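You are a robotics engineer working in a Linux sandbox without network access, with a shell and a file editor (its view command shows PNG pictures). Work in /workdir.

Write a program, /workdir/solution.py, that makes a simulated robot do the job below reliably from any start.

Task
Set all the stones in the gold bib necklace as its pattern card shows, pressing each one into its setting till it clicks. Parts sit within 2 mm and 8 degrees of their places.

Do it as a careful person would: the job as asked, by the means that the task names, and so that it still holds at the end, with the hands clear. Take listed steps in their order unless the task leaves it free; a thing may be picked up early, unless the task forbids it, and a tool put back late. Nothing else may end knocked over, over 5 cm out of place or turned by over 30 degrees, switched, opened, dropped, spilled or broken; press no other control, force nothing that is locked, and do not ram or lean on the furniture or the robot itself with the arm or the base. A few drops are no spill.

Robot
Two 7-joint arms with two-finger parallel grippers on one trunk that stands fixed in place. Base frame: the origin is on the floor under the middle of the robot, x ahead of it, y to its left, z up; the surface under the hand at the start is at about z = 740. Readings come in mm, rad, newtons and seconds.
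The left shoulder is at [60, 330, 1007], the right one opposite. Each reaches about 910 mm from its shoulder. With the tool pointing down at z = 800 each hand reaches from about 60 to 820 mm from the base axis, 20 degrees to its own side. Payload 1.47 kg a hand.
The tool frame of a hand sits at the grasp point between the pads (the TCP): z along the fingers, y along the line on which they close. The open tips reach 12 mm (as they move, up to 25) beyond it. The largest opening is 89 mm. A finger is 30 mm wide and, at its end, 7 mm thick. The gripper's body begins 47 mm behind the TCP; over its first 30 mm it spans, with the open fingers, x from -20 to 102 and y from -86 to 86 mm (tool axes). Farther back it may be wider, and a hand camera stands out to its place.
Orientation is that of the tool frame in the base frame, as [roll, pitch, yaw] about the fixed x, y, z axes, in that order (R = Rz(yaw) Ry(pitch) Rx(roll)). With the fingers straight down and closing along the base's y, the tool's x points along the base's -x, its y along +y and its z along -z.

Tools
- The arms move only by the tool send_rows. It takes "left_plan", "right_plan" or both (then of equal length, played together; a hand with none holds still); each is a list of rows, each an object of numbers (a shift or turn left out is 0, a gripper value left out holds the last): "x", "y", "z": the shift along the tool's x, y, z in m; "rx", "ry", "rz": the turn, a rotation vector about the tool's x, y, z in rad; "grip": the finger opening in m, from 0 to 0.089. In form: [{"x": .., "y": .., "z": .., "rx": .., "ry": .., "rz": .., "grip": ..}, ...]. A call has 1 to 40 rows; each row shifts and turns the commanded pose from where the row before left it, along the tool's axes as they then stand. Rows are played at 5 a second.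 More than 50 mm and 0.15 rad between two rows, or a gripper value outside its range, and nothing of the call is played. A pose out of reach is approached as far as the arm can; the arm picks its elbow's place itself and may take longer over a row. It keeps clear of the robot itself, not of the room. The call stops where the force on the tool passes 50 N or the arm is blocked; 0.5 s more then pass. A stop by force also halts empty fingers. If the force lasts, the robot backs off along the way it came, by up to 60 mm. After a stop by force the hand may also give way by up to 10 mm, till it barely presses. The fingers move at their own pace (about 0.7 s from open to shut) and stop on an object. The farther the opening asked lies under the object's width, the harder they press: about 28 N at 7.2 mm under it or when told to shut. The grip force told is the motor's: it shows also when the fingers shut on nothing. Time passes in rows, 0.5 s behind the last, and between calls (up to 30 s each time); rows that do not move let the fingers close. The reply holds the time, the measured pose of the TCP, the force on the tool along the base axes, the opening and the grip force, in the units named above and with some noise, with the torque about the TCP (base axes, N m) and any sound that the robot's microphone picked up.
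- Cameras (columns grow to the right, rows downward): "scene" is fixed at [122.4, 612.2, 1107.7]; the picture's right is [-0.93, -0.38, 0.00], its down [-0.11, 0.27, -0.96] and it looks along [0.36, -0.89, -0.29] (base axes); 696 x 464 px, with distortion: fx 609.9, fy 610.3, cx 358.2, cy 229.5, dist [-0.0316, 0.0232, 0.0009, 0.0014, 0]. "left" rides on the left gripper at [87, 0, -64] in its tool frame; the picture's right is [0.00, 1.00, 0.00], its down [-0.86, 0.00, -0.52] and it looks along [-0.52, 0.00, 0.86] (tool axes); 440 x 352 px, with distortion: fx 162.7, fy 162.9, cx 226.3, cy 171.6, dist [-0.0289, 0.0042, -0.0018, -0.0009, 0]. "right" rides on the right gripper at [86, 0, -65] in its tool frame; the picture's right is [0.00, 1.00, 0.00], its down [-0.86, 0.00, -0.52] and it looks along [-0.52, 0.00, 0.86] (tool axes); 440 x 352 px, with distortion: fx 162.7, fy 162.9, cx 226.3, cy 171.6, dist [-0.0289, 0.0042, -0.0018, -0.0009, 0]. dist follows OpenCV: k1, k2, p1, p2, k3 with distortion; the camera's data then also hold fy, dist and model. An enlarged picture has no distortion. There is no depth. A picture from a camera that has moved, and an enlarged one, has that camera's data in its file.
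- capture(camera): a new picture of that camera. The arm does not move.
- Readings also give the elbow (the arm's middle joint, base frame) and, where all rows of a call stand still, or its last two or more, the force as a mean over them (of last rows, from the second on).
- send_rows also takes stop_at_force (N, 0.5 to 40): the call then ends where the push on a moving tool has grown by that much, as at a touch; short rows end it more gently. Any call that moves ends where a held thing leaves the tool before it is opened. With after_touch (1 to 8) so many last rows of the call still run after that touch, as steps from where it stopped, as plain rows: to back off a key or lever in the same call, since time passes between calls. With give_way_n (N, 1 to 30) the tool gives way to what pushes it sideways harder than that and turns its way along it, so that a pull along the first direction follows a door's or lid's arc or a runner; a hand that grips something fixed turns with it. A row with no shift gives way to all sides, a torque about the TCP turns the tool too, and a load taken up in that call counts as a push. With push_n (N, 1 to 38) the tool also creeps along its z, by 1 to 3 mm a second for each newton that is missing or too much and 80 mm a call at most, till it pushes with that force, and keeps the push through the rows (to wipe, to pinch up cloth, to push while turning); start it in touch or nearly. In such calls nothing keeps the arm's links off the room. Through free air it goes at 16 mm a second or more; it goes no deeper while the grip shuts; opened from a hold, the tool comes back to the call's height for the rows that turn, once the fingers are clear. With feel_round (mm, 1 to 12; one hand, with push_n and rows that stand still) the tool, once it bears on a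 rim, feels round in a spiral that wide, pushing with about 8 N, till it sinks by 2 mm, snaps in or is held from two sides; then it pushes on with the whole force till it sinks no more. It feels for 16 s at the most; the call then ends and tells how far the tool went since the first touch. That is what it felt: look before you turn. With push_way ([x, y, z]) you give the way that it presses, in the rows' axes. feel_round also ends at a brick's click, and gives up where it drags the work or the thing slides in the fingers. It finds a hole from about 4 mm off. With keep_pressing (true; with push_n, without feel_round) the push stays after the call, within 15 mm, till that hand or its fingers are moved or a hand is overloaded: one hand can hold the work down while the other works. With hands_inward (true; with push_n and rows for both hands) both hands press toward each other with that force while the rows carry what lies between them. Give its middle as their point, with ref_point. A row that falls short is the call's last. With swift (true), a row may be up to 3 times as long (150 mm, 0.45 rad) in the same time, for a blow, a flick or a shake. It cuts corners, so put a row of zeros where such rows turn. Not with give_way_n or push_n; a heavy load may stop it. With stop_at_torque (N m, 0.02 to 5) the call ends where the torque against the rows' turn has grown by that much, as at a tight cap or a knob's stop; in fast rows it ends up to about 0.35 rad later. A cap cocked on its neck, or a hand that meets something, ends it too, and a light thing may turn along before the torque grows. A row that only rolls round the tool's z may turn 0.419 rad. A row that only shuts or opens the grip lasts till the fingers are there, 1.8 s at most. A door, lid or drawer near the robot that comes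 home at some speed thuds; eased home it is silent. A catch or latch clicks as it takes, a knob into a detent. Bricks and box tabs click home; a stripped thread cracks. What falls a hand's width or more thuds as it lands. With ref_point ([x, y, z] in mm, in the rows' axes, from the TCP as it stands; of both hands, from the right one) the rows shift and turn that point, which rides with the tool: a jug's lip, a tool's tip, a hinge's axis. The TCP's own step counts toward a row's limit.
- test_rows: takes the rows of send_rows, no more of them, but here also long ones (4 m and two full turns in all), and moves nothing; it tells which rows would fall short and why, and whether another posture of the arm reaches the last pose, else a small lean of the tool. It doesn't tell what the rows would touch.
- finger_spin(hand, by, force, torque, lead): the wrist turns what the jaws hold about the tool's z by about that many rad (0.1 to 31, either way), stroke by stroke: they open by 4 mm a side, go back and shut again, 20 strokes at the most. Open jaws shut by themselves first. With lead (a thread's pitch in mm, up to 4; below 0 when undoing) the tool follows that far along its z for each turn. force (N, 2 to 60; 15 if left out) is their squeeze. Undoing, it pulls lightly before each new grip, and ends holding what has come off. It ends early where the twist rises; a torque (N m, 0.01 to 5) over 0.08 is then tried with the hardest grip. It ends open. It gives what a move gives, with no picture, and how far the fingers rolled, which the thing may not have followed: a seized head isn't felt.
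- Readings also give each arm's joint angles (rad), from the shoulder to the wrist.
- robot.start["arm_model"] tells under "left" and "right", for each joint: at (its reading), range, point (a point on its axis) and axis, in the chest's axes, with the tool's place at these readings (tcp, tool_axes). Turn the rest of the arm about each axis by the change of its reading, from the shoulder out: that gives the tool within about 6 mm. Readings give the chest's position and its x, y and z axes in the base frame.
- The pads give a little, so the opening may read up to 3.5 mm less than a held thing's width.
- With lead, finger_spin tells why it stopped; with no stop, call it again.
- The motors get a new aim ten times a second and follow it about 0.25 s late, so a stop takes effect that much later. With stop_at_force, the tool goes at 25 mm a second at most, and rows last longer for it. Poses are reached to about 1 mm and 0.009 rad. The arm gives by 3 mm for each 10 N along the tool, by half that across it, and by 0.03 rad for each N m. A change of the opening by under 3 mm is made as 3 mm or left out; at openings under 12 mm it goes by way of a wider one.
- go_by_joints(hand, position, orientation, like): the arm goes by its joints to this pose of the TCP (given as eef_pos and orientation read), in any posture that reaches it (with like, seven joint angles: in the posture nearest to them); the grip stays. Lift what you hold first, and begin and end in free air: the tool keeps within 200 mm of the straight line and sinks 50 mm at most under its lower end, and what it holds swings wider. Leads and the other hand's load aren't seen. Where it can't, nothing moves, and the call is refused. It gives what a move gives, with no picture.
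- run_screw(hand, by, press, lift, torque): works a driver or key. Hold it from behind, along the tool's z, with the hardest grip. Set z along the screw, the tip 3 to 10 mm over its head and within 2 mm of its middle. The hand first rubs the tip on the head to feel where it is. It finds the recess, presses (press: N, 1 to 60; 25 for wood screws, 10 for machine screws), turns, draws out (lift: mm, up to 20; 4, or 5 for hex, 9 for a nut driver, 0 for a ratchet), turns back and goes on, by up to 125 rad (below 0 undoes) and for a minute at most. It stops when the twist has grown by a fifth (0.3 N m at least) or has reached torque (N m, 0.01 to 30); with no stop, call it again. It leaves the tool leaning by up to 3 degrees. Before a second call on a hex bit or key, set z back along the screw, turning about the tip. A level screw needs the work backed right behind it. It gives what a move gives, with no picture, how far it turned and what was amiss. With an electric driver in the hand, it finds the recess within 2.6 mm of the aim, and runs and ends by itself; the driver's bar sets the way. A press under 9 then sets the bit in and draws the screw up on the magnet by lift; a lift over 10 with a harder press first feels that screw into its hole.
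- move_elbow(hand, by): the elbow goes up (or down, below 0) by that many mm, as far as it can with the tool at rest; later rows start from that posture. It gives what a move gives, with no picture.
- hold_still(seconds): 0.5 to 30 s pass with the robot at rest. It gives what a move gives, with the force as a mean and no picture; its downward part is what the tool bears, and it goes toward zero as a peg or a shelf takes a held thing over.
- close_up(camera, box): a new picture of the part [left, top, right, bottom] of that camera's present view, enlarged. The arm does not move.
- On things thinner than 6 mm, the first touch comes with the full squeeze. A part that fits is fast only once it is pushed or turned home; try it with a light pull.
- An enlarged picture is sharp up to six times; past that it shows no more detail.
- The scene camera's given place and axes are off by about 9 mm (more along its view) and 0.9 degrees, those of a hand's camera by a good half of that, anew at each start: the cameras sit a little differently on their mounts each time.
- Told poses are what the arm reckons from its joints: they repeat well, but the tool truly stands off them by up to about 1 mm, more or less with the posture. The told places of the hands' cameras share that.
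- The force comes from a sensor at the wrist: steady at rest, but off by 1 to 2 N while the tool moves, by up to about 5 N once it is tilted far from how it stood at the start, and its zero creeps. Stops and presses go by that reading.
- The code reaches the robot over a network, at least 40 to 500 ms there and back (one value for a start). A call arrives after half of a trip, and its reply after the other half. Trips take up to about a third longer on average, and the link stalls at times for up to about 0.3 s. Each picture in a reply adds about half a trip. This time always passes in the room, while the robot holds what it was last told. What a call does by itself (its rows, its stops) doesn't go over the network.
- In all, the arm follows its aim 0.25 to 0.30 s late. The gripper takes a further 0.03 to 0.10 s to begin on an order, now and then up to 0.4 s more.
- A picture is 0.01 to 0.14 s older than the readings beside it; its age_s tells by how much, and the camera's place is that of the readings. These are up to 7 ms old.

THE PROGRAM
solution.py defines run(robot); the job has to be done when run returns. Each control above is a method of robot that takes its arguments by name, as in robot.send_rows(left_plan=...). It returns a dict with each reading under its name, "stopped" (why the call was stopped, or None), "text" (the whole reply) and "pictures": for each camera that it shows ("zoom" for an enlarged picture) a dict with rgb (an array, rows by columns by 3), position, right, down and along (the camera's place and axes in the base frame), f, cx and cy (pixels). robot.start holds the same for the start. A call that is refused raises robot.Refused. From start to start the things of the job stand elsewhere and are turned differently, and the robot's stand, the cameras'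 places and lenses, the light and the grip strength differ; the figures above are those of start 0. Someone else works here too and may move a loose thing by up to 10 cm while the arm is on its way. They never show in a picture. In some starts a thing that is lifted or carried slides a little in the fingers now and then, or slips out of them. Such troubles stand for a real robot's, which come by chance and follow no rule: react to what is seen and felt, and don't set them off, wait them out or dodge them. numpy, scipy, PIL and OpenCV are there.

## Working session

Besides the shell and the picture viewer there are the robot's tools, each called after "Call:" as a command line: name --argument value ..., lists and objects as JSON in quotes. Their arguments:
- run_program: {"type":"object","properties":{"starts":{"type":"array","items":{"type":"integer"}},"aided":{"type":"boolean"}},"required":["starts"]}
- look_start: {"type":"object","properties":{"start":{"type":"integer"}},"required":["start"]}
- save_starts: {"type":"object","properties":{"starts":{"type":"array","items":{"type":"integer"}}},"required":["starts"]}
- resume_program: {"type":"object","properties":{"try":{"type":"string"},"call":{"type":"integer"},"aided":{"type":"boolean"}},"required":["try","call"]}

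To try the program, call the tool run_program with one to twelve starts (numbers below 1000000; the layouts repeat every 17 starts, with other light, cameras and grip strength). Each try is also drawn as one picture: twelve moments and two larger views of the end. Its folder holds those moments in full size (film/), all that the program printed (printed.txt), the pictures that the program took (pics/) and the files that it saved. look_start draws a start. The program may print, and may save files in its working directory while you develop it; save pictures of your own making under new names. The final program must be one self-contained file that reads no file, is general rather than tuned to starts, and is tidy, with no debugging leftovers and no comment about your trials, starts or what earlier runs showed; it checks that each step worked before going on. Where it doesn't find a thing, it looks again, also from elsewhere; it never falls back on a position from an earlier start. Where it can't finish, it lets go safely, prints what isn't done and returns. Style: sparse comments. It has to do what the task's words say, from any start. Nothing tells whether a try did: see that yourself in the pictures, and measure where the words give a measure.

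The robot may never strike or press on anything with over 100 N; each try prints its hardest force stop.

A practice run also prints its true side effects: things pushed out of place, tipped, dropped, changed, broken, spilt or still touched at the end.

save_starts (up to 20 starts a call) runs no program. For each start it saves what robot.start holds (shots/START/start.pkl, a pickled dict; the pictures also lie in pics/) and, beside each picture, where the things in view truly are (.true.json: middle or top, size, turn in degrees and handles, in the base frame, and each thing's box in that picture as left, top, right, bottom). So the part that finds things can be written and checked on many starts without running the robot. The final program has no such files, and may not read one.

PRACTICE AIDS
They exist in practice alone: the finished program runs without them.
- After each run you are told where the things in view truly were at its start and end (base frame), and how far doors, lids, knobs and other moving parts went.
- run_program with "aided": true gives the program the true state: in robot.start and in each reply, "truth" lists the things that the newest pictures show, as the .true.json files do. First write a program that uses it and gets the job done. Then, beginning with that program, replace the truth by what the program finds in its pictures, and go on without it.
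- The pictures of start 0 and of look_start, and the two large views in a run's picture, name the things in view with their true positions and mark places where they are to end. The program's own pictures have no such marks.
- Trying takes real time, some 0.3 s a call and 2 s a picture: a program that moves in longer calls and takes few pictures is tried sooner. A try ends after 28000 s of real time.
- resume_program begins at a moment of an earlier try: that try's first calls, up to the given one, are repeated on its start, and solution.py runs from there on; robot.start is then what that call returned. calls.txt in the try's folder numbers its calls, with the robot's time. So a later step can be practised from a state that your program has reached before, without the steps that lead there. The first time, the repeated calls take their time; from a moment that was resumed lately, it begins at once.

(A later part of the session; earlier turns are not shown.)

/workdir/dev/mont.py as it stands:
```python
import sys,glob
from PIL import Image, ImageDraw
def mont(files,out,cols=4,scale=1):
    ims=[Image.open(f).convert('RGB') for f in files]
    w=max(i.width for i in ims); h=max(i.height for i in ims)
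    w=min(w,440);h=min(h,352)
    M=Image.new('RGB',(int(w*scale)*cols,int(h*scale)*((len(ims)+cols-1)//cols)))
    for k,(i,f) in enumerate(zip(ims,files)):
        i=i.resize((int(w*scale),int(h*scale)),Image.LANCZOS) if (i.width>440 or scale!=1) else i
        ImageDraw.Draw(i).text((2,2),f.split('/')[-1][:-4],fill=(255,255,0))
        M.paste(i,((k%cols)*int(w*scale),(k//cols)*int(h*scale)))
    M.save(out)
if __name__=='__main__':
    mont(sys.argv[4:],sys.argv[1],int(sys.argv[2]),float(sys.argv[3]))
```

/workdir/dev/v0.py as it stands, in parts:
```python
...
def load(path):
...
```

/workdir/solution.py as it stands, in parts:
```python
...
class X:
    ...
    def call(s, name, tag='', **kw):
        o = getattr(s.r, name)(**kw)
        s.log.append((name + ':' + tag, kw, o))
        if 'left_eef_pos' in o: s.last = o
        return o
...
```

```bash
mkdir -p /workdir/dev/src; cd /workdir; cat > dev/src/a_base.py <<'E'
"""Sets the stones of the bib necklace as its pattern card shows. Units: mm, rad, N."""
from dataclasses import dataclass

import cv2
import numpy as np
from scipy import ndimage, optimize
from scipy.spatial.transform import Rotation

UP = np.array([0., 0., 1.])
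TABLE = 740.
DEG = np.pi / 180


class Trouble(Exception):
    pass


def unit(v):
    return v / np.linalg.norm(v, axis=-1, keepdims=True)


def wrap(angle, period=2 * np.pi):
    return (angle + period / 2) % period - period / 2


def rotation(vector):
    return cv2.Rodrigues(np.asarray(vector, float))[0]


def spin(angle):
    return rotation(angle * UP)


def level(angle):
    return np.array([np.cos(angle), np.sin(angle), 0.])


def at_height(points, z):
    points = np.asarray(points, float)[..., :2]
    return np.concatenate([points, np.full(points.shape[:-1] + (1,), z)], -1)


def attitude(heading, lean=0.):
    """Tool axes with the camera's side facing `heading` and raised by `lean`; the jaws close level."""
    return Rotation.from_euler('ZXY', [heading, np.pi, lean]).as_matrix()

E
cat > dev/src/c_arm.py <<'E'

# ---------------------------------------------------------------- the arm

TIP = 25.
CAMERA_AT = np.array([86.2, 0., -65.])
CAMERA_PITCH = 31.1 * DEG
SHOULDER = np.array([60., -330., 1007.])
HEADING_LIMIT = 122 * DEG


class Arm:
    """The right arm. Its aim is [x, y, z, heading, lean]."""

    def __init__(self, robot):
        self.robot = robot
        self.clicked = False
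        self.read(robot.start)
        self.adopt_reading()

    def read(self, reply):
        self.pos = np.array(reply['right_eef_pos'], float)
        self.rot = Rotation.from_euler('xyz', reply['right_orientation']).as_matrix()
        self.force = np.array(reply.get('right_mean force', reply['right_contact_force']), float)
        self.width = reply['right_gripper_width']
        self.squeeze = reply['right_gripper_force']
        self.roll = reply['right_joint angles'][6]
        self.clicked |= any(sound in str(reply.get('heard')) for sound in ('snap', 'click'))

    def adopt_reading(self):
        heading = np.arctan2(self.rot[0, 1], -self.rot[1, 1])
        heading = wrap(heading + self.roll) - self.roll
        self.aim = np.r_[self.pos, heading, np.arctan2(self.rot[2, 0], -self.rot[2, 2])]
        self.aim_rot = self.rot

    def move(self, pos=None, heading=None, lean=None, grip=None, step=30., feel=None, rest=0):
        """Goes in a straight line. Returns False if the move was stopped."""
        start, goal = self.aim, self.aim.copy()
        for part, value in ((slice(3), pos), (3, heading), (4, lean)):
            if value is not None:
                goal[part] = value
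        span = goal - start
        count = int(np.ceil(max(np.linalg.norm(span[:3]) / step, np.hypot(*span[3:]) / 0.095, 1)))
        shares = np.arange(1, count + 1) / count
        if not feel:
            shares = shares ** 2 * (3 - 2 * shares)
        rows = []
        for share in np.r_[shares, np.ones(rest)]:
            aim = start + share * span
            rot = attitude(*aim[3:])
            shift = self.aim_rot.T @ (aim - self.aim)[:3] / 1000
            twist = Rotation.from_matrix(self.aim_rot.T @ rot).as_rotvec()
            rows.append(dict(zip(('x', 'y', 'z', 'rx', 'ry', 'rz'), np.r_[shift, twist].round(7).tolist())))
            if grip is not None:
                rows[-1]['grip'] = float(np.clip(grip, 0, 88)) / 1000
            self.aim, self.aim_rot = aim, rot
        options = {'stop_at_force': feel} if feel else {}
        for first in range(0, len(rows), 40):
            reply = self.robot.send_rows(right_plan=rows[first:first + 40], **options)
            self.read(reply)
            if reply['stopped']:
                if "row's line" in reply['stopped'] and not span[3:].any():
                    way = unit(span[:3])
                    self.aim = np.r_[start[:3] + way * (way @ (self.pos - start[:3])), start[3:]]
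                else:
                    self.adopt_reading()
                return False
        return True

    def shift(self, by, **options):
        return self.move(self.aim[:3] + by, **options)

    def grip(self, width):
        return self.move(grip=width, rest=2)

    def touch(self, depth, force=3.):
        """Sinks by up to `depth`; tells whether it met something."""
        return not self.shift(-depth * UP, step=1., feel=force)

    def settle(self, pos, within=0.3, tries=5):
        """Works off the joints' play until the tool stands over `pos`."""
        for _ in range(tries):
            miss = at_height(pos - self.pos, 0.)
            if np.linalg.norm(miss) < within:
                break
            self.shift(0.8 * miss)

E
cat > dev/logwrap.py <<'E'


import pickle as _pk
class _Log:
    def __init__(s, robot):
        s._r = robot; s.start = robot.start; s.Refused = robot.Refused; s.log = [('start', {}, robot.start)]; s.tag = ''
    def __getattr__(s, name):
        def call(**kw):
            o = getattr(s._r, name)(**kw)
            s.log.append((name + ':' + s.tag, kw, o))
            return o
        return call
_run = run
def run(robot):
    r = _Log(robot)
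    try:
        _run(r)
    finally:
        for n, kw, o in r.log:
            for p in o.get('pictures', {}).values():
                p['png'] = cv2.imencode('.png', p.pop('rgb'))[1]
        _pk.dump(r.log, open('log.pkl', 'wb'))
E
cat > dev/e6.py <<'E'

def zoom(robot, arm, P, size):
    v = arm.rot.T @ (np.array(P) - arm.pos) - CAMERA_AT
    z = v @ [-0.5165, 0, 0.8563]
    u = 226.3 + 162.7 * v[1] / z; w = 171.6 + 162.7 * (v @ [-0.8563, 0, -0.5165]) / z
    a = min(219, max(37.5, 162.7 * size / z / 2)); b = a * 0.8
    u = np.clip(u, a, 440 - a); w = np.clip(w, b, 352 - b)
    return robot.close_up(camera='right', box=[int(u - a), int(w - b), int(u + a), int(w + b)])

def run(robot):
    arm = Arm(robot)
    S = robot.start
    d = np.array([330, 310, 1120]) - S['left_eef_pos']; R = Rotation.from_euler('xyz', S['left_orientation']).as_matrix()
    o = robot.send_rows(left_plan=[dict(zip('xyz', (R.T @ d / 12000).tolist()))] * 12); print(o['left_eef_pos'], o['stopped'])
    def rep(t):
        o = robot.log[-1][2]
        print(t, arm.aim.round(2), (arm.pos - arm.aim[:3]).round(1), o['right_joint angles'], o['right_elbow'], o['stopped'], o['clock'])
    arm.move([450, -200, 1030], arm.aim[3] * .85, grip=0); rep('in')
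    arm.move(heading=0); rep('turned')
    o = robot.move_elbow(hand='right', by=150); arm.read(o); rep('elbow'); print([l for l in o['text'].split('\n') if not l.startswith(('left', 'right', 'chest', 'clock'))])
    arm.move([470, -200, 1030], 0, 30 * DEG, rest=2); rep('first')
    robot.tag = 'first'; o = robot.capture(camera='right')
    T = {(t['name'], tuple(t['centre'])): t for t in o['truth'] if 'centre' in t}
    st = [t for t in T.values() if 'stone' in t['name'] and 'tray' not in t['name']]
    print([(t['name'], t['centre']) for t in T.values() if t not in st], len(st))
    B = [t for t in T.values() if 'bib' in t['name'] or 'neckl' in t['name']]
    O = np.array([B[0]['centre'][0] + 54, B[0]['centre'][1], 762.])
    robot.tag = 'bibzoom'; zoom(robot, arm, O - [80, 0, 0], 300)
    arm.move([O[0] - 110, O[1], 1020], 0, 38 * DEG, rest=2); rep('survey')
    robot.tag = 'survey'; robot.capture(camera='right')
    for du in (-190, -10):
        for dv in (-200, 200):
            robot.tag = 'tile'; zoom(robot, arm, O + [du, dv, -15], 290)
    robot.tag = 'card'; zoom(robot, arm, O + [190, 0, 80], 420)
    for h, z, c in ((0, 130, -90), (-90, 60, -90), (0, 60, -110), (90, 60, -90), (90, 130, -70), (-90, 130, -70)):
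        P = O + [-85, 0, z + TIP] - level(h * DEG) * (40 if h else 50)
        arm.move(P, h * DEG, 0, rest=2); rep('cal')
        robot.tag = 'cal'; robot.capture(camera='right'); zoom(robot, arm, O - [85, 0, 0], 230)
    for t in sorted(st, key=lambda t: (t['centre'][1] > O[1], t['centre'][0])):
        P = np.array(t['centre']) - [0, 0, 6]
        h = (90 if P[1] < O[1] else -90) * DEG
        if abs(arm.aim[3] - h) > .1:
            arm.move(O + [-85, 0, 90]); arm.move(heading=h, lean=-20 * DEG, grip=30)
        arm.move(P - attitude(h, -20 * DEG) @ [8, 0, TIP] + 75 * UP, h, -20 * DEG, grip=30, rest=2); rep(t['name'])
        robot.tag = 'hi'; zoom(robot, arm, P + 6 * UP, 60)
        arm.shift(-45 * UP, rest=2)
        robot.tag = 'lo'; zoom(robot, arm, P + 6 * UP, 50)
        arm.shift(45 * UP)
    arm.move(O + [-85, 0, 120])
E
cat dev/src/a_base.py dev/src/c_arm.py dev/e6.py dev/logwrap.py > solution.py; python3 -c "import solution"
```

```text
(no output)
```

Call:
run_program --starts '[15]' --aided true

```text
start 15: the program ran to its end; ended at 147 s after 102 calls; force stops 0; side effects: none; picture: runs/008_start15/film.png
truly, at the start (base frame, mm): teardrop stone middle [351.0, -348.0, 750.0], turned -96.0 degrees; square stone middle [439.0, -5.0, 750.0], turned -91.0 degrees; hexagon stone middle [296.0, -392.0, 750.0], turned -96.0 degrees; oval stone middle [340.0, 48.0, 750.0], turned -91.0 degrees; oval stone middle [396.0, -402.0, 750.0], turned -96.0 degrees; round stone middle [389.0, -4.0, 750.0], turned -91.0 degrees; round stone middle [451.0, -358.0, 750.0], turned -96.0 degrees; round stone middle [301.0, -342.0, 750.0], turned -96.0 degrees; round stone middle [490.0, 44.0, 750.0], turned -91.0 degrees; square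 stone middle [440.0, 45.0, 750.0], turned -91.0 degrees; square stone middle [346.0, -397.0, 750.0], turned -96.0 degrees; round stone middle [401.0, -353.0, 750.0], turned -96.0 degrees; round stone middle [339.0, -2.0, 750.0], turned -91.0 degrees; stone tray middle [373.0, -375.0, 744.0], turned -96.0 degrees; yarn peg middle [402.0, 135.0, 801.0], turned -90.0 degrees; yarn peg middle [450.0, 135.0, 801.0], turned -90.0 degrees
truly, at the end (base frame, mm): teardrop stone middle [351.0, -348.0, 750.0], turned -96.0 degrees; square stone middle [439.0, -5.0, 750.0], turned -91.0 degrees; hexagon stone middle [296.0, -392.0, 750.0], turned -96.0 degrees; oval stone middle [340.0, 48.0, 750.0], turned -91.0 degrees; oval stone middle [396.0, -402.0, 750.0], turned -96.0 degrees; round stone middle [389.0, -4.0, 750.0], turned -91.0 degrees; round stone middle [451.0, -358.0, 750.0], turned -96.0 degrees; round stone middle [301.0, -342.0, 750.0], turned -96.0 degrees; round stone middle [490.0, 44.0, 750.0], turned -91.0 degrees; square stone middle [440.0, 45.0, 750.0], turned -91.0 degrees; square stone middle [346.0, -397.0, 750.0], turned -96.0 degrees; round stone middle [401.0, -353.0, 750.0], turned -96.0 degrees; round stone middle [339.0, -2.0, 750.0], turned -91.0 degrees; bib necklace middle [466.0, -175.0, 763.0], turned -90.0 degrees; stone tray middle [415.0, 21.0, 744.0], turned -91.0 degrees; stone tray middle [373.0, -375.0, 744.0], turned -96.0 degrees
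.398, 0.133, 0.942, -1.377] [46.1, -301.0, 1302.9] None 42.4
cal [ 435.   -135.    917.     -1.57    0.  ] [0.2 0.2 0.3] [-0.642, -0.206, 1.086, 2.292, 0.225, 0.96, 1.871] [58.9, -271.1, 1299.0] None 51.2
hexagon stone [ 2.9600e+02 -3.9097e+02  8.4523e+02  1.5700e+00 -3.5000e-01] [-0.6  0.6 -0.2] [-0.475, -0.744, 0.604, 3.016, 0.063, 0.773, -1.621] [-73.9, -227.1, 1252.0] None 64.2
round stone [ 3.0100e+02 -3.4097e+02  8.4523e+02  1.5700e+00 -3.5000e-01] [-0.5 -0.   0.3] [0.168, -0.579, 0.056, 2.948, -0.405, 0.892, -1.084] [-55.1, -347.1, 1280.8] None 70.3
square stone [ 3.4600e+02 -3.9597e+02  8.4523e+02  1.5700e+00 -3.5000e-01] [-0.2 -0.1 -0.2] [0.026, -0.398, -0.059, 2.834, -0.548, 0.775, -1.19] [-4.8, -335.0, 1297.0] None 75.8
teardrop stone [ 3.5100e+02 -3.4697e+02  8.4523e+02  1.5700e+00 -3.5000e-01] [-0.8  0.8 -0.4] [0.117, -0.363, 0.035, 2.798, -0.464, 0.817, -1.082] [5.2, -334.9, 1300.0] None 81.2
oval stone [ 3.9600e+02 -4.0097e+02  8.4523e+02  1.5700e+00 -3.5000e-01] [ 0.2  0.1 -0.2] [0.019, -0.208, -0.063, 2.67, -0.552, 0.744, -1.192] [51.1, -332.9, 1305.0] None 86.7
round stone [ 4.0100e+02 -3.5197e+02  8.4523e+02  1.5700e+00 -3.5000e-01] [ 0.  -0.2  0.1] [0.089, -0.183, 0.019, 2.637, -0.494, 0.792, -1.094] [57.8, -329.1, 1305.0] None 91.9
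round stone [ 4.5100e+02 -3.5697e+02  8.4523e+02  1.5700e+00 -3.5000e-01] [ 0.2  0.3 -0.3] [0.073, -0.024, 0.009, 2.47, -0.499, 0.794, -1.117] [105.0, -326.1, 1300.9] None 97.3
round stone [ 3.3900e+02 -3.0300e+00  8.4523e+02 -1.5700e+00 -3.5000e-01] [-0.6 -0.2  0.5] [0.459, -0.049, 0.363, 2.56, 0.621, 0.44, 1.857] [83.1, -298.0, 1302.0] None 113.6
oval stone [ 3.4000e+02  4.6970e+01  8.4523e+02 -1.5700e+00 -3.5000e-01] [-0.3  0.1  0.2] [0.499, 0.068, 0.398, 2.445, 0.497, 0.403, 2.028] [109.9, -279.0, 1296.1] None 118.9
round stone [ 3.8900e+02 -5.0300e+00  8.4523e+02 -1.5700e+00 -3.5000e-01] [ 0.1 -0.3  0.3] [0.403, 0.061, 0.318, 2.433, 0.545, 0.476, 1.827] [116.0, -288.0, 1296.0] None 124.4
square stone [ 4.3900e+02 -6.0300e+00  8.4523e+02 -1.5700e+00 -3.5000e-01] [ 0.2 -0.9 -0.3] [0.372, 0.175, 0.269, 2.288, 0.478, 0.524, 1.81] [149.2, -280.0, 1287.1] None 129.7
square stone [ 4.4000e+02  4.3970e+01  8.4523e+02 -1.5700e+00 -3.5000e-01] [ 0.1  0.  -0.5] [0.456, 0.265, 0.269, 2.178, 0.4, 0.511, 1.95] [166.9, -261.9, 1277.0] None 135.1
round stone [ 4.9000e+02  4.2970e+01  8.4523e+02 -1.5700e+00 -3.5000e-01] [ 0.  -0.2 -0.1] [0.435, 0.37, 0.225, 2.019, 0.363, 0.581, 1.923] [194.0, -254.9, 1262.1] None 140.3
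```

```bash
cd /workdir; head -16 runs/008_start15/printed.txt | cut -c1-330; ls runs/008_start15/pics/*.png | wc -l; python3 dev/mont.py /tmp/m.png 4 1 $(ls runs/008_start15/pics/*.png | sed -n 4,19p)
```

```text
[329.5, 311.4, 1119.8] None
in [ 450.   -200.   1030.     -2.67    0.  ] [-0.1  0.3  0. ] [-0.764, -0.415, 0.922, 2.087, 0.339, 1.328, 2.7] [24.1, -238.0, 1288.0] None 5.5
turned [ 450. -200. 1030.    0.    0.] [-0.3  0.   0.6] [-0.284, -0.274, 0.539, 2.1, 0.145, 1.279, 0.197] [33.0, -294.0, 1301.1] None 12.1
elbow [ 450. -200. 1030.    0.    0.] [-0.3  0.   0.7] [-0.286, -0.274, 0.539, 2.1, 0.145, 1.279, 0.197] [33.0, -294.0, 1301.1] None 13.3
[]
first [ 4.70e+02 -2.00e+02  1.03e+03  0.00e+00  5.20e-01] [0.  0.1 0.5] [-0.25, -0.6, 0.569, 2.52, 0.255, 0.644, 0.152] [-57.9, -271.0, 1274.1] None 15.8
[('bib necklace', [466.0, -175.0, 763.0]), ('stone tray', [373.0, -375.0, 744.0]), ('necklace pattern card', [754.0, -114.0, 873.0])] 13
survey [ 4.10e+02 -1.75e+02  1.02e+03  0.00e+00  6.60e-01] [ 0.1 -0.7 -0.2] [-0.094, -0.883, 0.623, 2.756, 0.337, 0.559, 0.257] [-136.1, -280.9, 1226.1] None 18.3
cal [ 385. -175.  917.    0.    0.] [-0.5 -0.5  0.6] [-0.197, -0.38, 0.611, 2.501, 0.26, 0.974, 0.236] [-1.2, -287.2, 1295.0] None 23.3
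cal [ 435.   -135.    847.     -1.57    0.  ] [ 0.   0.4 -0.2] [-0.497, 0.059, 0.977, 2.381, -0.07, 0.733, 2.107] [122.0, -314.0, 1298.1] None 28.8
cal [ 385. -175.  847.    0.    0.] [-0.5  0.4  0.2] [-0.33, -0.236, 0.789, 2.601, 0.255, 0.723, 0.255] [41.1, -283.8, 1301.0] None 34.2
cal [ 435.   -215.    847.      1.57    0.  ] [-0.7 -0.3  0.6] [-0.241, -0.079, 0.539, 2.496, 0.063, 0.712, -1.319] [87.9, -308.8, 1303.0] None 39.7
cal [ 435.   -215.    917.      1.57    0.  ] [0.5 0.  0.6] [-0.22, -0.223, 0.499, 2.398, 0.133, 0.942, -1.377] [46.1, -301.0, 1302.9] None 42.4
cal [ 435.   -135.    917.     -1.57    0.  ] [0.2 0.2 0.3] [-0.642, -0.206, 1.086, 2.292, 0.225, 0.96, 1.871] [58.9, -271.1, 1299.0] None 51.2
hexagon stone [ 2.9600e+02 -3.9097e+02  8.4523e+02  1.5700e+00 -3.5000e-01] [-0.6  0.6 -0.2] [-0.475, -0.744, 0.604, 3.016, 0.063, 0.773, -1.621] [-73.9, -227.1, 1252.0] None 64.2
round stone [ 3.0100e+02 -3.4097e+02  8.4523e+02  1.5700e+00 -3.5000e-01] [-0.5 -0.   0.3] [0.168, -0.579, 0.056, 2.948, -0.405, 0.892, -1.084] [-55.1, -347.1, 1280.8] None 70.3
49
```

View /tmp/m.png

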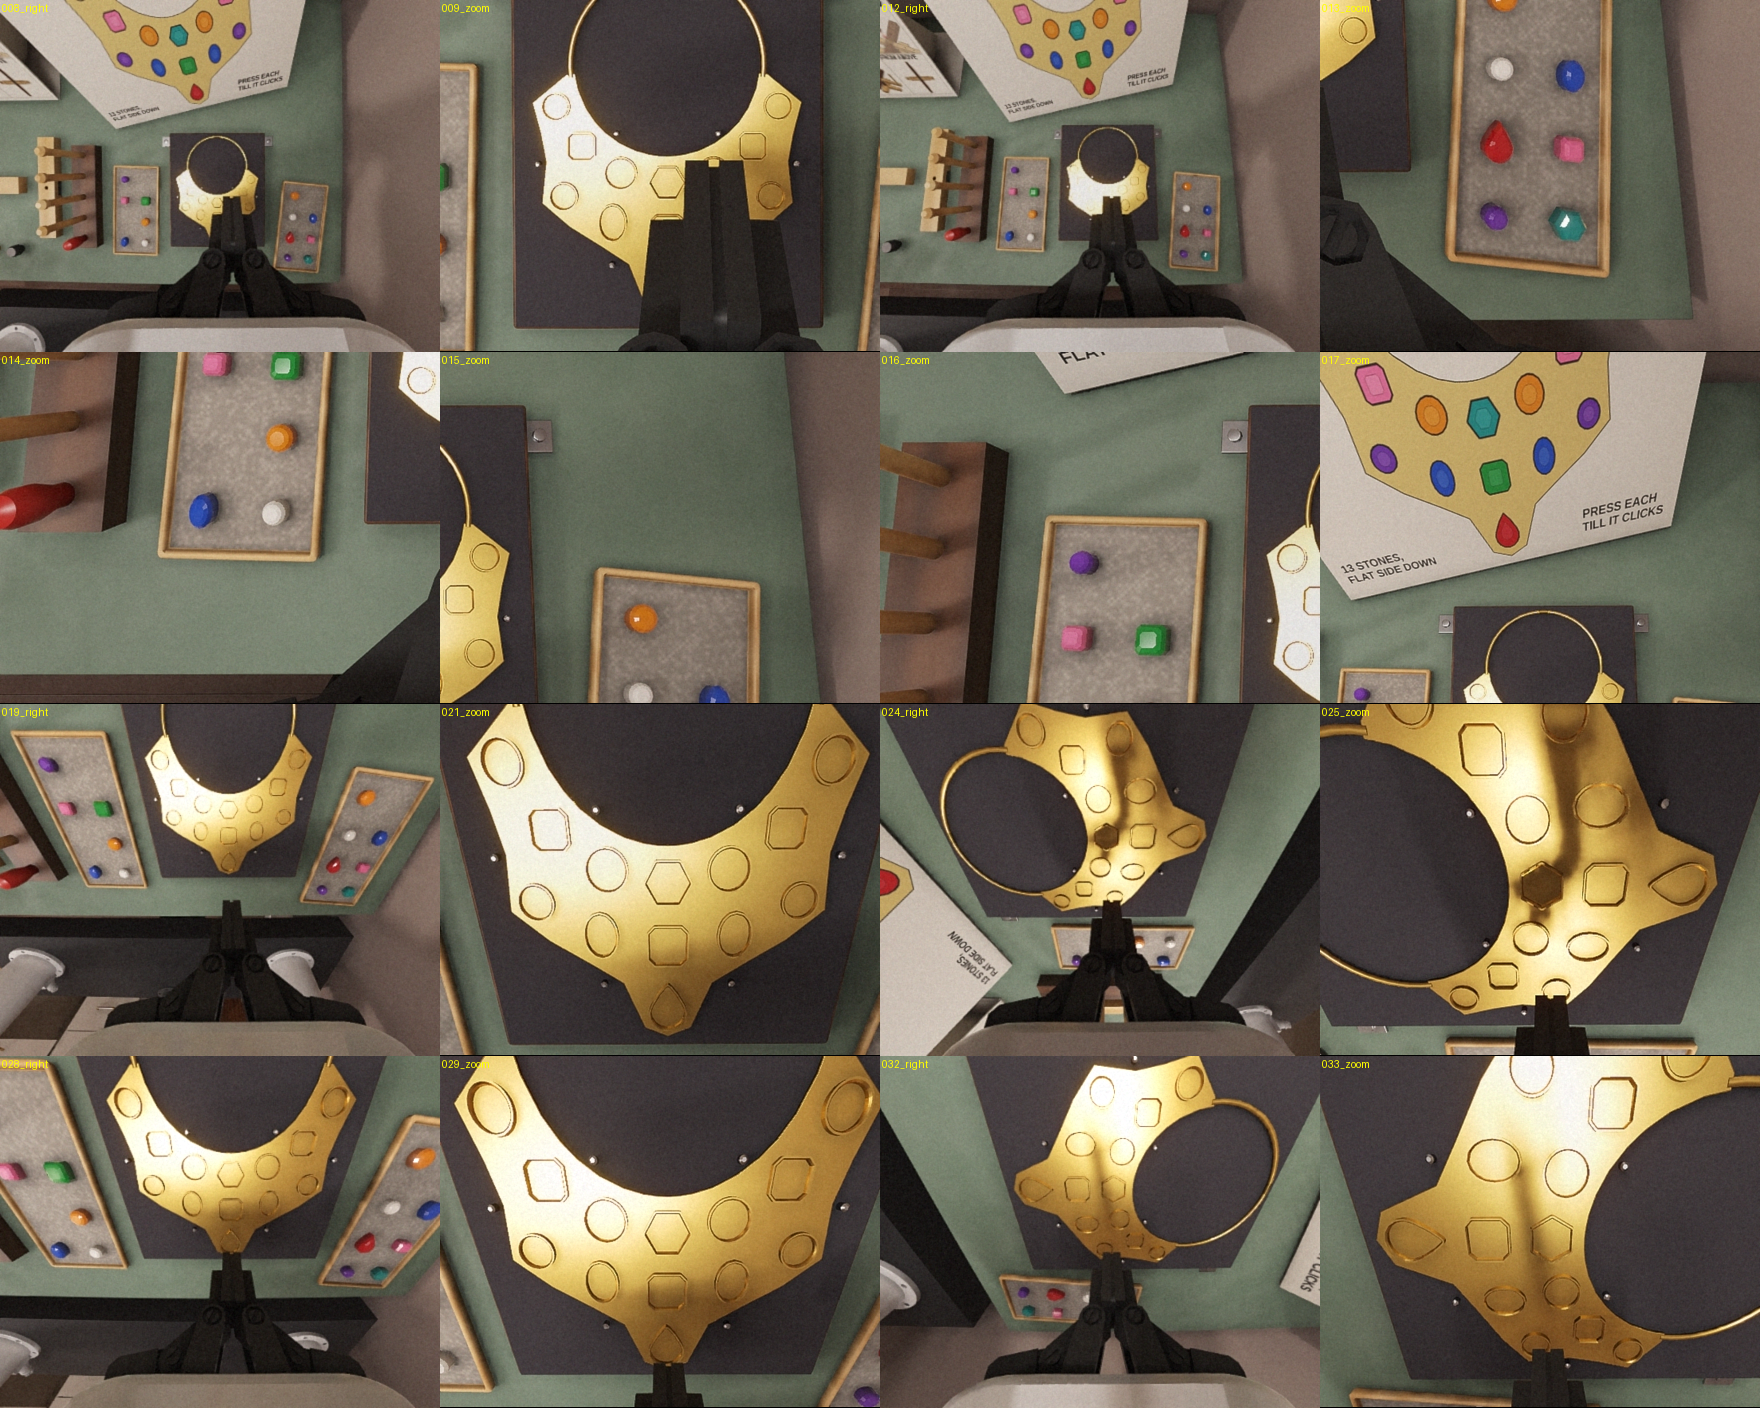

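```bash
cd /workdir; python3 dev/mont.py /tmp/m.png 6 0.7 $(ls runs/008_start15/pics/*.png | sed -n 24,47p)
```

```text
(no output)
```

View /tmp/m.png

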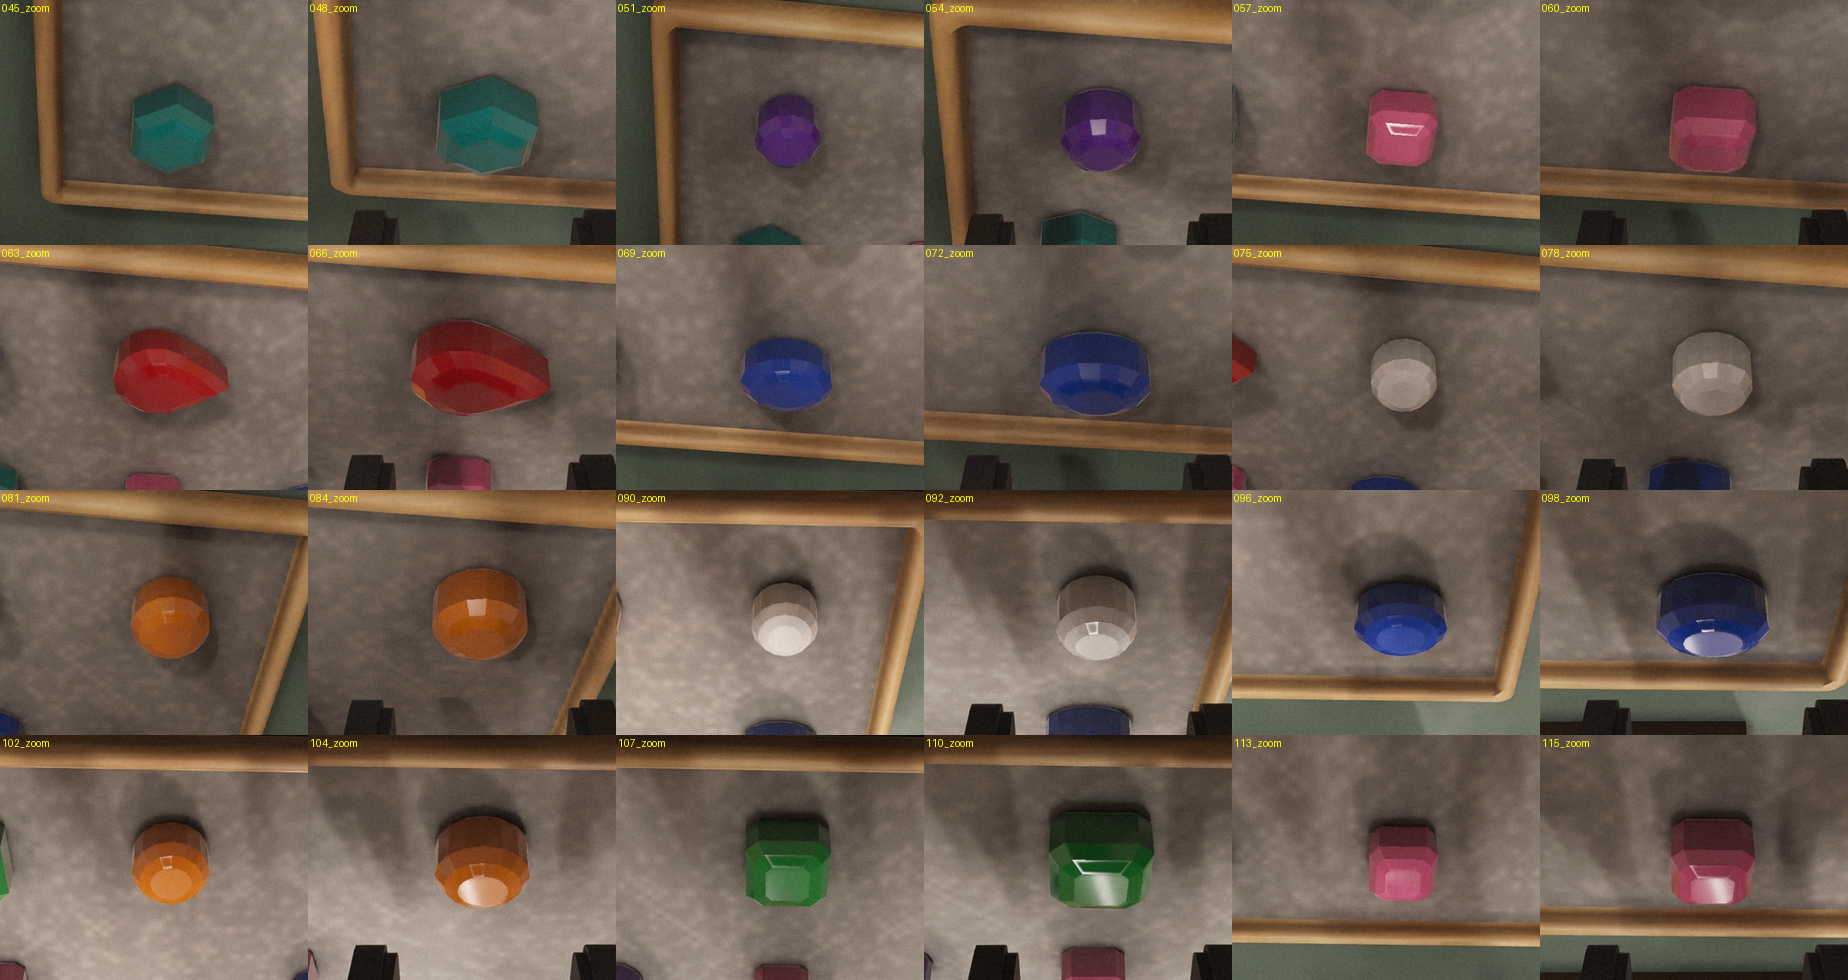

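```bash
cd /workdir; python3 - <<'E'
s=open('dev/e6.py').read()
s=s.replace("grip=0); rep('in')","grip=88); rep('in')")
s=s.replace("""    o = robot.move_elbow(hand='right', by=150); arm.read(o); rep('elbow'); print([l for l in o['text'].split('\\n') if not l.startswith(('left', 'right', 'chest', 'clock'))])\n""","")
s=s.replace("[470, -200, 1030], 0, 30 * DEG","[440, -200, 1050], 0, 30 * DEG")
s=s.replace("arm.move([O[0] - 110, O[1], 1020], 0, 38 * DEG, rest=2)","arm.move([O[0] - 130, O[1], 1020], 0, 31 * DEG, grip=0, rest=2)")
s=s.replace("    robot.tag = 'card'; zoom(robot, arm, O + [190, 0, 80], 420)\n","    arm.move([O[0] + 15, O[1], 1120], 0, 45 * DEG, grip=88, rest=2); rep('card')\n    robot.tag = 'card'; robot.capture(camera='right'); zoom(robot, arm, O + [230, 0, 110], 480)\n    arm.move(O + [-100, 0, 260], 0, 0, grip=0)\n")
s=s.replace("        h = (90 if","        if np.hypot(P[0] - 60, P[1] + 330) > 735: continue\n        h = (90 if")
s=s.replace("print(t, arm.aim.round(2),","print(t, arm.aim.round(2).tolist(),")
s=s.replace("    arm.move(O + [-85, 0, 120])","    arm.move(O + [-85, 0, 120])\n    print('.' * 4000)")
open('dev/e6.py','w').write(s)
E
cat dev/src/a_base.py dev/src/c_arm.py dev/e6.py dev/logwrap.py > solution.py; python3 -c "import solution"
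```

```text
(no output)
```

Call:
run_program --starts '[33,40,61,80]' --aided true

```text
start 33: the program ran to its end; ended at 116 s after 99 calls; force stops 0; side effects: none; picture: runs/009_start33/film.png
truly, at the start (base frame, mm): teardrop stone middle [587.0, -432.0, 750.0], turned -90.0 degrees; square stone middle [711.0, -44.0, 750.0], turned -92.0 degrees; hexagon stone middle [536.0, -482.0, 750.0], turned -90.0 degrees; oval stone middle [613.0, 10.0, 750.0], turned -92.0 degrees; oval stone middle [636.0, -482.0, 750.0], turned -90.0 degrees; round stone middle [661.0, -42.0, 750.0], turned -92.0 degrees; round stone middle [687.0, -432.0, 750.0], turned -90.0 degrees; round stone middle [537.0, -432.0, 750.0], turned -90.0 degrees; round stone middle [763.0, 5.0, 750.0], turned -92.0 degrees; square stone middle [713.0, 6.0, 750.0], turned -92.0 degrees; square stone middle [586.0, -482.0, 750.0], turned -90.0 degrees; round stone middle [637.0, -432.0, 750.0], turned -90.0 degrees; round stone middle [611.0, -40.0, 750.0], turned -92.0 degrees; winding handle middle [604.0, 85.0, 778.0], turned -90.0 degrees; yarn peg middle [652.0, 85.0, 801.0], turned -90.0 degrees; yarn peg middle [700.0, 85.0, 801.0], turned -90.0 degrees
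truly, at the end (base frame, mm): teardrop stone middle [587.0, -432.0, 750.0], turned -90.0 degrees; square stone middle [711.0, -44.0, 750.0], turned -92.0 degrees; hexagon stone middle [536.0, -482.0, 750.0], turned -90.0 degrees; oval stone middle [613.0, 10.0, 750.0], turned -92.0 degrees; oval stone middle [636.0, -482.0, 750.0], turned -90.0 degrees; round stone middle [661.0, -42.0, 750.0], turned -92.0 degrees; round stone middle [687.0, -432.0, 750.0], turned -90.0 degrees; round stone middle [537.0, -432.0, 750.0], turned -90.0 degrees; round stone middle [763.0, 5.0, 750.0], turned -92.0 degrees; square stone middle [713.0, 6.0, 750.0], turned -92.0 degrees; square stone middle [586.0, -482.0, 750.0], turned -90.0 degrees; round stone middle [637.0, -432.0, 750.0], turned -90.0 degrees; round stone middle [611.0, -40.0, 750.0], turned -92.0 degrees; bib necklace middle [716.0, -225.0, 763.0], turned -90.0 degrees; stone tray middle [687.0, -18.0, 744.0], turned -92.0 degrees; stone tray middle [612.0, -457.0, 744.0], turned -90.0 degrees
....................................................................................................................................................................................................................................................................................................................................................................................................................................................................................................................................................................................................................................................................................................................................................................................................................................................................................................................................................................................................................................................................................................................................................................................................................................................................................................................................................................................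...............................................................................................................................................................................................................................................................................................................................................................................................................................................................................................................................................................................................................................................................................................................................................................................................................................................................................................................................................................................................................................................................................................................................................................................................................

start 40: the program ran to its end; ended at 133 s after 104 calls; force stops 0; side effects: none; picture: runs/009_start40/film.png
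truly, at the start (base frame, mm): teardrop stone middle [619.0, -453.0, 750.0], turned -97.0 degrees; square stone middle [596.0, -100.0, 750.0], turned -88.0 degrees; hexagon stone middle [563.0, -497.0, 750.0], turned -97.0 degrees; oval stone middle [494.0, -54.0, 750.0], turned -88.0 degrees; oval stone middle [663.0, -508.0, 750.0], turned -97.0 degrees; round stone middle [546.0, -102.0, 750.0], turned -88.0 degrees; round stone middle [718.0, -464.0, 750.0], turned -97.0 degrees; round stone middle [569.0, -447.0, 750.0], turned -97.0 degrees; round stone middle [644.0, -48.0, 750.0], turned -88.0 degrees; square stone middle [594.0, -50.0, 750.0], turned -88.0 degrees; square stone middle [613.0, -502.0, 750.0], turned -97.0 degrees; round stone middle [668.0, -458.0, 750.0], turned -97.0 degrees; round stone middle [496.0, -104.0, 750.0], turned -88.0 degrees; winding handle middle [554.0, 35.0, 778.0], turned -90.0 degrees; yarn peg middle [602.0, 35.0, 801.0], turned -90.0 degrees; stone tray middle [641.0, -480.0, 744.0], turned -97.0 degrees
truly, at the end (base frame, mm): teardrop stone middle [619.0, -453.0, 750.0], turned -97.0 degrees; square stone middle [596.0, -100.0, 750.0], turned -88.0 degrees; hexagon stone middle [563.0, -497.0, 750.0], turned -97.0 degrees; oval stone middle [494.0, -54.0, 750.0], turned -88.0 degrees; oval stone middle [663.0, -508.0, 750.0], turned -97.0 degrees; round stone middle [546.0, -102.0, 750.0], turned -88.0 degrees; round stone middle [718.0, -464.0, 750.0], turned -97.0 degrees; round stone middle [569.0, -447.0, 750.0], turned -97.0 degrees; round stone middle [644.0, -48.0, 750.0], turned -88.0 degrees; square stone middle [594.0, -50.0, 750.0], turned -88.0 degrees; square stone middle [613.0, -502.0, 750.0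], turned -97.0 degrees; round stone middle [668.0, -458.0, 750.0], turned -97.0 degrees; round stone middle [496.0, -104.0, 750.0], turned -88.0 degrees; bib necklace middle [666.0, -275.0, 763.0], turned -90.0 degrees; stone tray middle [641.0, -480.0, 744.0], turned -97.0 degrees; stone tray middle [570.0, -76.0, 744.0], turned -88.0 degrees
.....................................................................................................................................................................................................................................................................................................................................................................................................................................................................................................................................................................................................................................................................................................................................................................................................................................................................................................................................................................................................................................................................................................................................................................................................................................................................................................................................................................................................................................................................................................................................................................................................................................................................................................................................................................................................................................................................................................................................................................................................................................................................................................................................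..............................................................................................................................................................................................................................................................................................................................................................................................................................................................

start 61: the program ran to its end; ended at 117 s after 104 calls; force stops 0; side effects: pressed on wallx- with the arm or base; picture: runs/009_start61/film.png
truly, at the start (base frame, mm): teardrop stone middle [493.0, -374.0, 750.0], turned -86.0 degrees; square stone middle [579.0, -8.0, 750.0], turned -95.0 degrees; hexagon stone middle [448.0, -428.0, 750.0], turned -86.0 degrees; oval stone middle [484.0, 50.0, 750.0], turned -95.0 degrees; oval stone middle [547.0, -420.0, 750.0], turned -86.0 degrees; round stone middle [530.0, -4.0, 750.0], turned -95.0 degrees; round stone middle [593.0, -366.0, 750.0], turned -86.0 degrees; round stone middle [444.0, -378.0, 750.0], turned -86.0 degrees; round stone middle [633.0, 38.0, 750.0], turned -95.0 degrees; square stone middle [583.0, 42.0, 750.0], turned -95.0 degrees; square stone middle [497.0, -424.0, 750.0], turned -86.0 degrees; round stone middle [543.0, -370.0, 750.0], turned -86.0 degrees; round stone middle [480.0, 0.0, 750.0], turned -95.0 degrees; yarn peg middle [552.0, 135.0, 801.0], turned -90.0 degrees; winding handle middle [504.0, 135.0, 778.0], turned -90.0 degrees; yarn peg middle [600.0, 135.0, 801.0], turned -90.0 degrees
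truly, at the end (base frame, mm): teardrop stone middle [493.0, -374.0, 750.0], turned -86.0 degrees; square stone middle [579.0, -8.0, 750.0], turned -95.0 degrees; hexagon stone middle [448.0, -428.0, 750.0], turned -86.0 degrees; oval stone middle [484.0, 50.0, 750.0], turned -95.0 degrees; oval stone middle [547.0, -420.0, 750.0], turned -86.0 degrees; round stone middle [530.0, -4.0, 750.0], turned -95.0 degrees; round stone middle [593.0, -366.0, 750.0], turned -86.0 degrees; round stone middle [444.0, -378.0, 750.0], turned -86.0 degrees; round stone middle [633.0, 38.0, 750.0], turned -95.0 degrees; square stone middle [583.0, 42.0, 750.0], turned -95.0 degrees; square stone middle [497.0, -424.0, 750.0], turned -86.0 degrees; round stone middle [543.0, -370.0, 750.0], turned -86.0 degrees; round stone middle [480.0, 0.0, 750.0], turned -95.0 degrees; bib necklace middle [616.0, -175.0, 763.0], turned -90.0 degrees; stone tray middle [557.0, 19.0, 744.0], turned -95.0 degrees; stone tray middle [520.0, -397.0, 744.0], turned -86.0 degrees
.......................................................................................................................................................................................................................................................................................................................................................................................................................................................................................................................................................................................................................................................................................................................................................................................................................................................................................................................................................................................................................................................................................................................................................................................................................................................................................................................................................................................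............................................................................................................................................................................................................................................................................................................................................................................................................................................................................................................................................................................................................................................................................................................................................................................................................................................................................................................................................................................................................................................................................................................................................................................................................

start 80: the program ran to its end; ended at 155 s after 99 calls; force stops 0; side effects: none; picture: runs/009_start80/film.png
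truly, at the start (base frame, mm): teardrop stone middle [595.0, -340.0, 750.0], turned -98.0 degrees; square stone middle [666.0, -9.0, 750.0], turned -96.0 degrees; hexagon stone middle [539.0, -383.0, 750.0], turned -98.0 degrees; oval stone middle [571.0, 51.0, 750.0], turned -96.0 degrees; oval stone middle [638.0, -397.0, 750.0], turned -98.0 degrees; round stone middle [616.0, -4.0, 750.0], turned -96.0 degrees; round stone middle [695.0, -354.0, 750.0], turned -98.0 degrees; round stone middle [546.0, -333.0, 750.0], turned -98.0 degrees; round stone middle [720.0, 36.0, 750.0], turned -96.0 degrees; square stone middle [671.0, 41.0, 750.0], turned -96.0 degrees; square stone middle [589.0, -390.0, 750.0], turned -98.0 degrees; round stone middle [645.0, -347.0, 750.0], turned -98.0 degrees; round stone middle [566.0, 1.0, 750.0], turned -96.0 degrees; winding handle middle [554.0, 135.0, 778.0], turned -90.0 degrees; yarn peg middle [602.0, 135.0, 801.0], turned -90.0 degrees; yarn peg middle [650.0, 135.0, 801.0], turned -90.0 degrees
truly, at the end (base frame, mm): teardrop stone middle [595.0, -340.0, 750.0], turned -98.0 degrees; square stone middle [666.0, -9.0, 750.0], turned -96.0 degrees; hexagon stone middle [539.0, -383.0, 750.0], turned -98.0 degrees; oval stone middle [571.0, 51.0, 750.0], turned -96.0 degrees; oval stone middle [638.0, -397.0, 750.0], turned -98.0 degrees; round stone middle [616.0, -4.0, 750.0], turned -96.0 degrees; round stone middle [695.0, -354.0, 750.0], turned -98.0 degrees; round stone middle [546.0, -333.0, 750.0], turned -98.0 degrees; round stone middle [720.0, 36.0, 750.0], turned -96.0 degrees; square stone middle [671.0, 41.0, 750.0], turned -96.0 degrees; square stone middle [589.0, -390.0, 750.0], turned -98.0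 degrees; round stone middle [645.0, -347.0, 750.0], turned -98.0 degrees; round stone middle [566.0, 1.0, 750.0], turned -96.0 degrees; bib necklace middle [666.0, -175.0, 763.0], turned -90.0 degrees; stone tray middle [643.0, 19.0, 744.0], turned -96.0 degrees; stone tray middle [617.0, -368.0, 744.0], turned -98.0 degrees
........................................................................................................................................................................................................................................................................................................................................................................................................................................................................................................................................................................................................................................................................................................................................................................................................................................................................................................................................................................................................................................................................................................................................................................................................................................................................................................................................................................................................................................................................................................................................................................................................................................................................................................................................................................................................................................................................................................................................................................................................................................................................................................................................................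...........................................................................................................................................................................................................................................................................................................................................................................................................................................
```

```bash
cd /workdir; grep -v '^\.\.\.' runs/009_start61/printed.txt | cut -c1-200; python3 - <<'E'
import pickle
L=pickle.load(open('runs/009_start61/log.pkl','rb'))
print(L[0][2]['right_eef_pos'],L[0][2]['right_joint angles'],L[0][2]['right_elbow'])
E
```

```text
[329.9, 310.6, 1120.0] None
in [450.0, -200.0, 1030.0, -2.67, 0.0] [0.2 0.7 0.7] [-0.777, -0.414, 0.932, 2.079, 0.339, 1.335, 2.698] [26.1, -237.0, 1288.1] None 4.8
turned [450.0, -200.0, 1030.0, 0.0, 0.0] [-0.3  0.5 -0.3] [-0.311, -0.276, 0.564, 2.1, 0.15, 1.279, 0.194] [33.1, -291.9, 1301.1] None 11.3
first [440.0, -200.0, 1050.0, 0.0, 0.52] [-0.5  0.3  0.9] [-0.213, -0.737, 0.534, 2.539, 0.295, 0.763, 0.133] [-93.8, -269.1, 1254.9] None 13.5
[('bib necklace', [616.0, -175.0, 763.0]), ('stone tray', [520.0, -397.0, 744.0]), ('top knob', [465.0, 320.0, 750.0])] 13
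survey [540.0, -175.0, 1020.0, 0.0, 0.54] [-0.2  0.4  0.8] [-0.454, -0.328, 0.777, 2.332, 0.094, 0.538, 0.29] [23.0, -270.8, 1295.9] None 15.4
card [685.0, -175.0, 1120.0, 0.0, 0.79] [-0.4  0.2  0. ] [-0.634, 0.12, 0.949, 1.843, -0.604, 0.529, 0.695] [138.1, -333.9, 1294.0] None 18.0
cal [535.0, -175.0, 917.0, 0.0, 0.0] [-0.3  0.4 -0.2] [-0.661, 0.286, 1.051, 2.0, -0.29, 1.018, 0.527] [173.2, -360.4, 1281.1] None 22.4
cal [585.0, -135.0, 847.0, -1.57, 0.0] [0.  0.6 0.1] [-0.164, 0.51, 0.599, 1.812, -0.353, 0.93, 2.161] [243.0, -329.9, 1242.0] None 27.0
cal [533.9, -164.1, 850.0, -0.02, 0.0] [0. 0. 0.] [-0.501, 0.394, 0.894, 2.065, -0.405, 0.862, 0.641] [205.1, -363.1, 1264.9] stopped in row 17 (right hand): the arm was blocked (forearm on something 
cal [547.5, -169.6, 855.7, 0.47, 0.02] [0. 0. 0.] [-0.494, 0.407, 0.878, 2.03, -0.426, 0.873, 0.152] [208.0, -364.0, 1262.8] stopped in row 8 (right hand): the arm was blocked (forearm on something ou
cal [559.2, -176.4, 881.9, 0.9, 0.02] [0. 0. 0.] [-0.499, 0.379, 0.871, 1.969, -0.358, 0.934, -0.347] [201.9, -361.9, 1267.2] stopped in row 7 (right hand): the arm was blocked (forearm on something o
cal [585.0, -135.0, 917.0, -1.57, 0.0] [-0.5  0.5 -0.4] [-0.037, 0.377, 0.456, 1.742, -0.188, 1.068, 2.054] [212.0, -312.0, 1262.0] None 44.4
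round stone [444.0, -376.97, 845.23, 1.57, -0.35] [0.1 0.4 0.2] [-0.895, -0.094, 0.925, 2.513, -0.421, 0.737, -1.223] [95.2, -306.9, 1302.0] None 56.0
hexagon stone [448.0, -426.97, 845.23, 1.57, -0.35] [ 0.  -0.   0.2] [-1.021, -0.068, 0.913, 2.505, -0.473, 0.693, -1.311] [102.0, -318.9, 1302.1] None 60.0
teardrop stone [493.0, -372.97, 845.23, 1.57, -0.35] [0.  0.7 0.7] [-0.911, 0.168, 0.965, 2.311, -0.656, 0.869, -1.054] [142.0, -365.1, 1291.0] None 64.0
square stone [496.1, -409.5, 858.9, 1.57, -0.36] [0. 0. 0.] [-0.948, 0.129, 0.922, 2.3, -0.63, 0.862, -1.161] [134.0, -361.9, 1293.0] stopped in row 4 (right hand): the arm was blocked (forearm on som
round stone [517.1, -391.4, 878.7, 1.58, -0.38] [0. 0. 0.] [-0.887, 0.162, 0.927, 2.21, -0.637, 0.948, -1.136] [142.0, -363.9, 1290.8] stopped in row 3 (right hand): the arm was blocked (forearm on so
oval stone [528.0, -399.6, 898.7, 1.58, -0.39] [0. 0. 0.] [-0.869, 0.162, 0.906, 2.147, -0.623, 1.002, -1.182] [143.0, -364.1, 1291.0] stopped in row 3 (right hand): the arm was blocked (forearm on so
round stone [544.2, -390.2, 919.5, 1.59, -0.39] [0. 0. 0.] [-0.824, 0.185, 0.901, 2.063, -0.621, 1.073, -1.187] [149.0, -365.1, 1289.0] stopped in row 3 (right hand): the arm was blocked; the commande
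round stone [480.0, -1.03, 845.23, -1.57, -0.35] [-0.5 -1.1 -0.7] [-0.003, 0.321, 0.609, 2.161, 0.223, 0.536, 1.951] [194.1, -300.0, 1271.0] None 91.8
oval stone [484.0, 48.97, 845.23, -1.57, -0.35] [-0.5 -1.7 -0.4] [0.112, 0.415, 0.578, 2.04, 0.119, 0.541, 2.101] [214.1, -284.0, 1256.9] None 95.8
round stone [530.0, -5.03, 845.23, -1.57, -0.35] [-0.2 -1.6 -0.7] [-0.007, 0.443, 0.569, 1.99, 0.131, 0.606, 1.965] [226.0, -303.0, 1253.3] None 100.0
square stone [579.0, -9.03, 845.23, -1.57, -0.35] [-0.1 -1.2 -0.3] [0.012, 0.565, 0.525, 1.796, 0.07, 0.691, 1.965] [255.1, -301.1, 1229.9] None 104.0
square stone [583.0, 40.97, 845.23, -1.57, -0.35] [-0.1 -1.2 -0. ] [0.124, 0.646, 0.501, 1.667, 0.019, 0.716, 2.066] [267.9, -279.1, 1212.9] None 108.0
round stone [633.0, 36.97, 845.23, -1.57, -0.35] [-0.1 -1.7 -0.2] [0.145, 0.784, 0.471, 1.424, -0.016, 0.831, 2.044] [294.0, -271.9, 1181.1] None 111.9
[468.3, -371.1, 1003.2] [-1.033, -0.34, 0.829, 2.161, 0.264, 1.227, 2.817] [60.1, -255.0, 1295.0]
```

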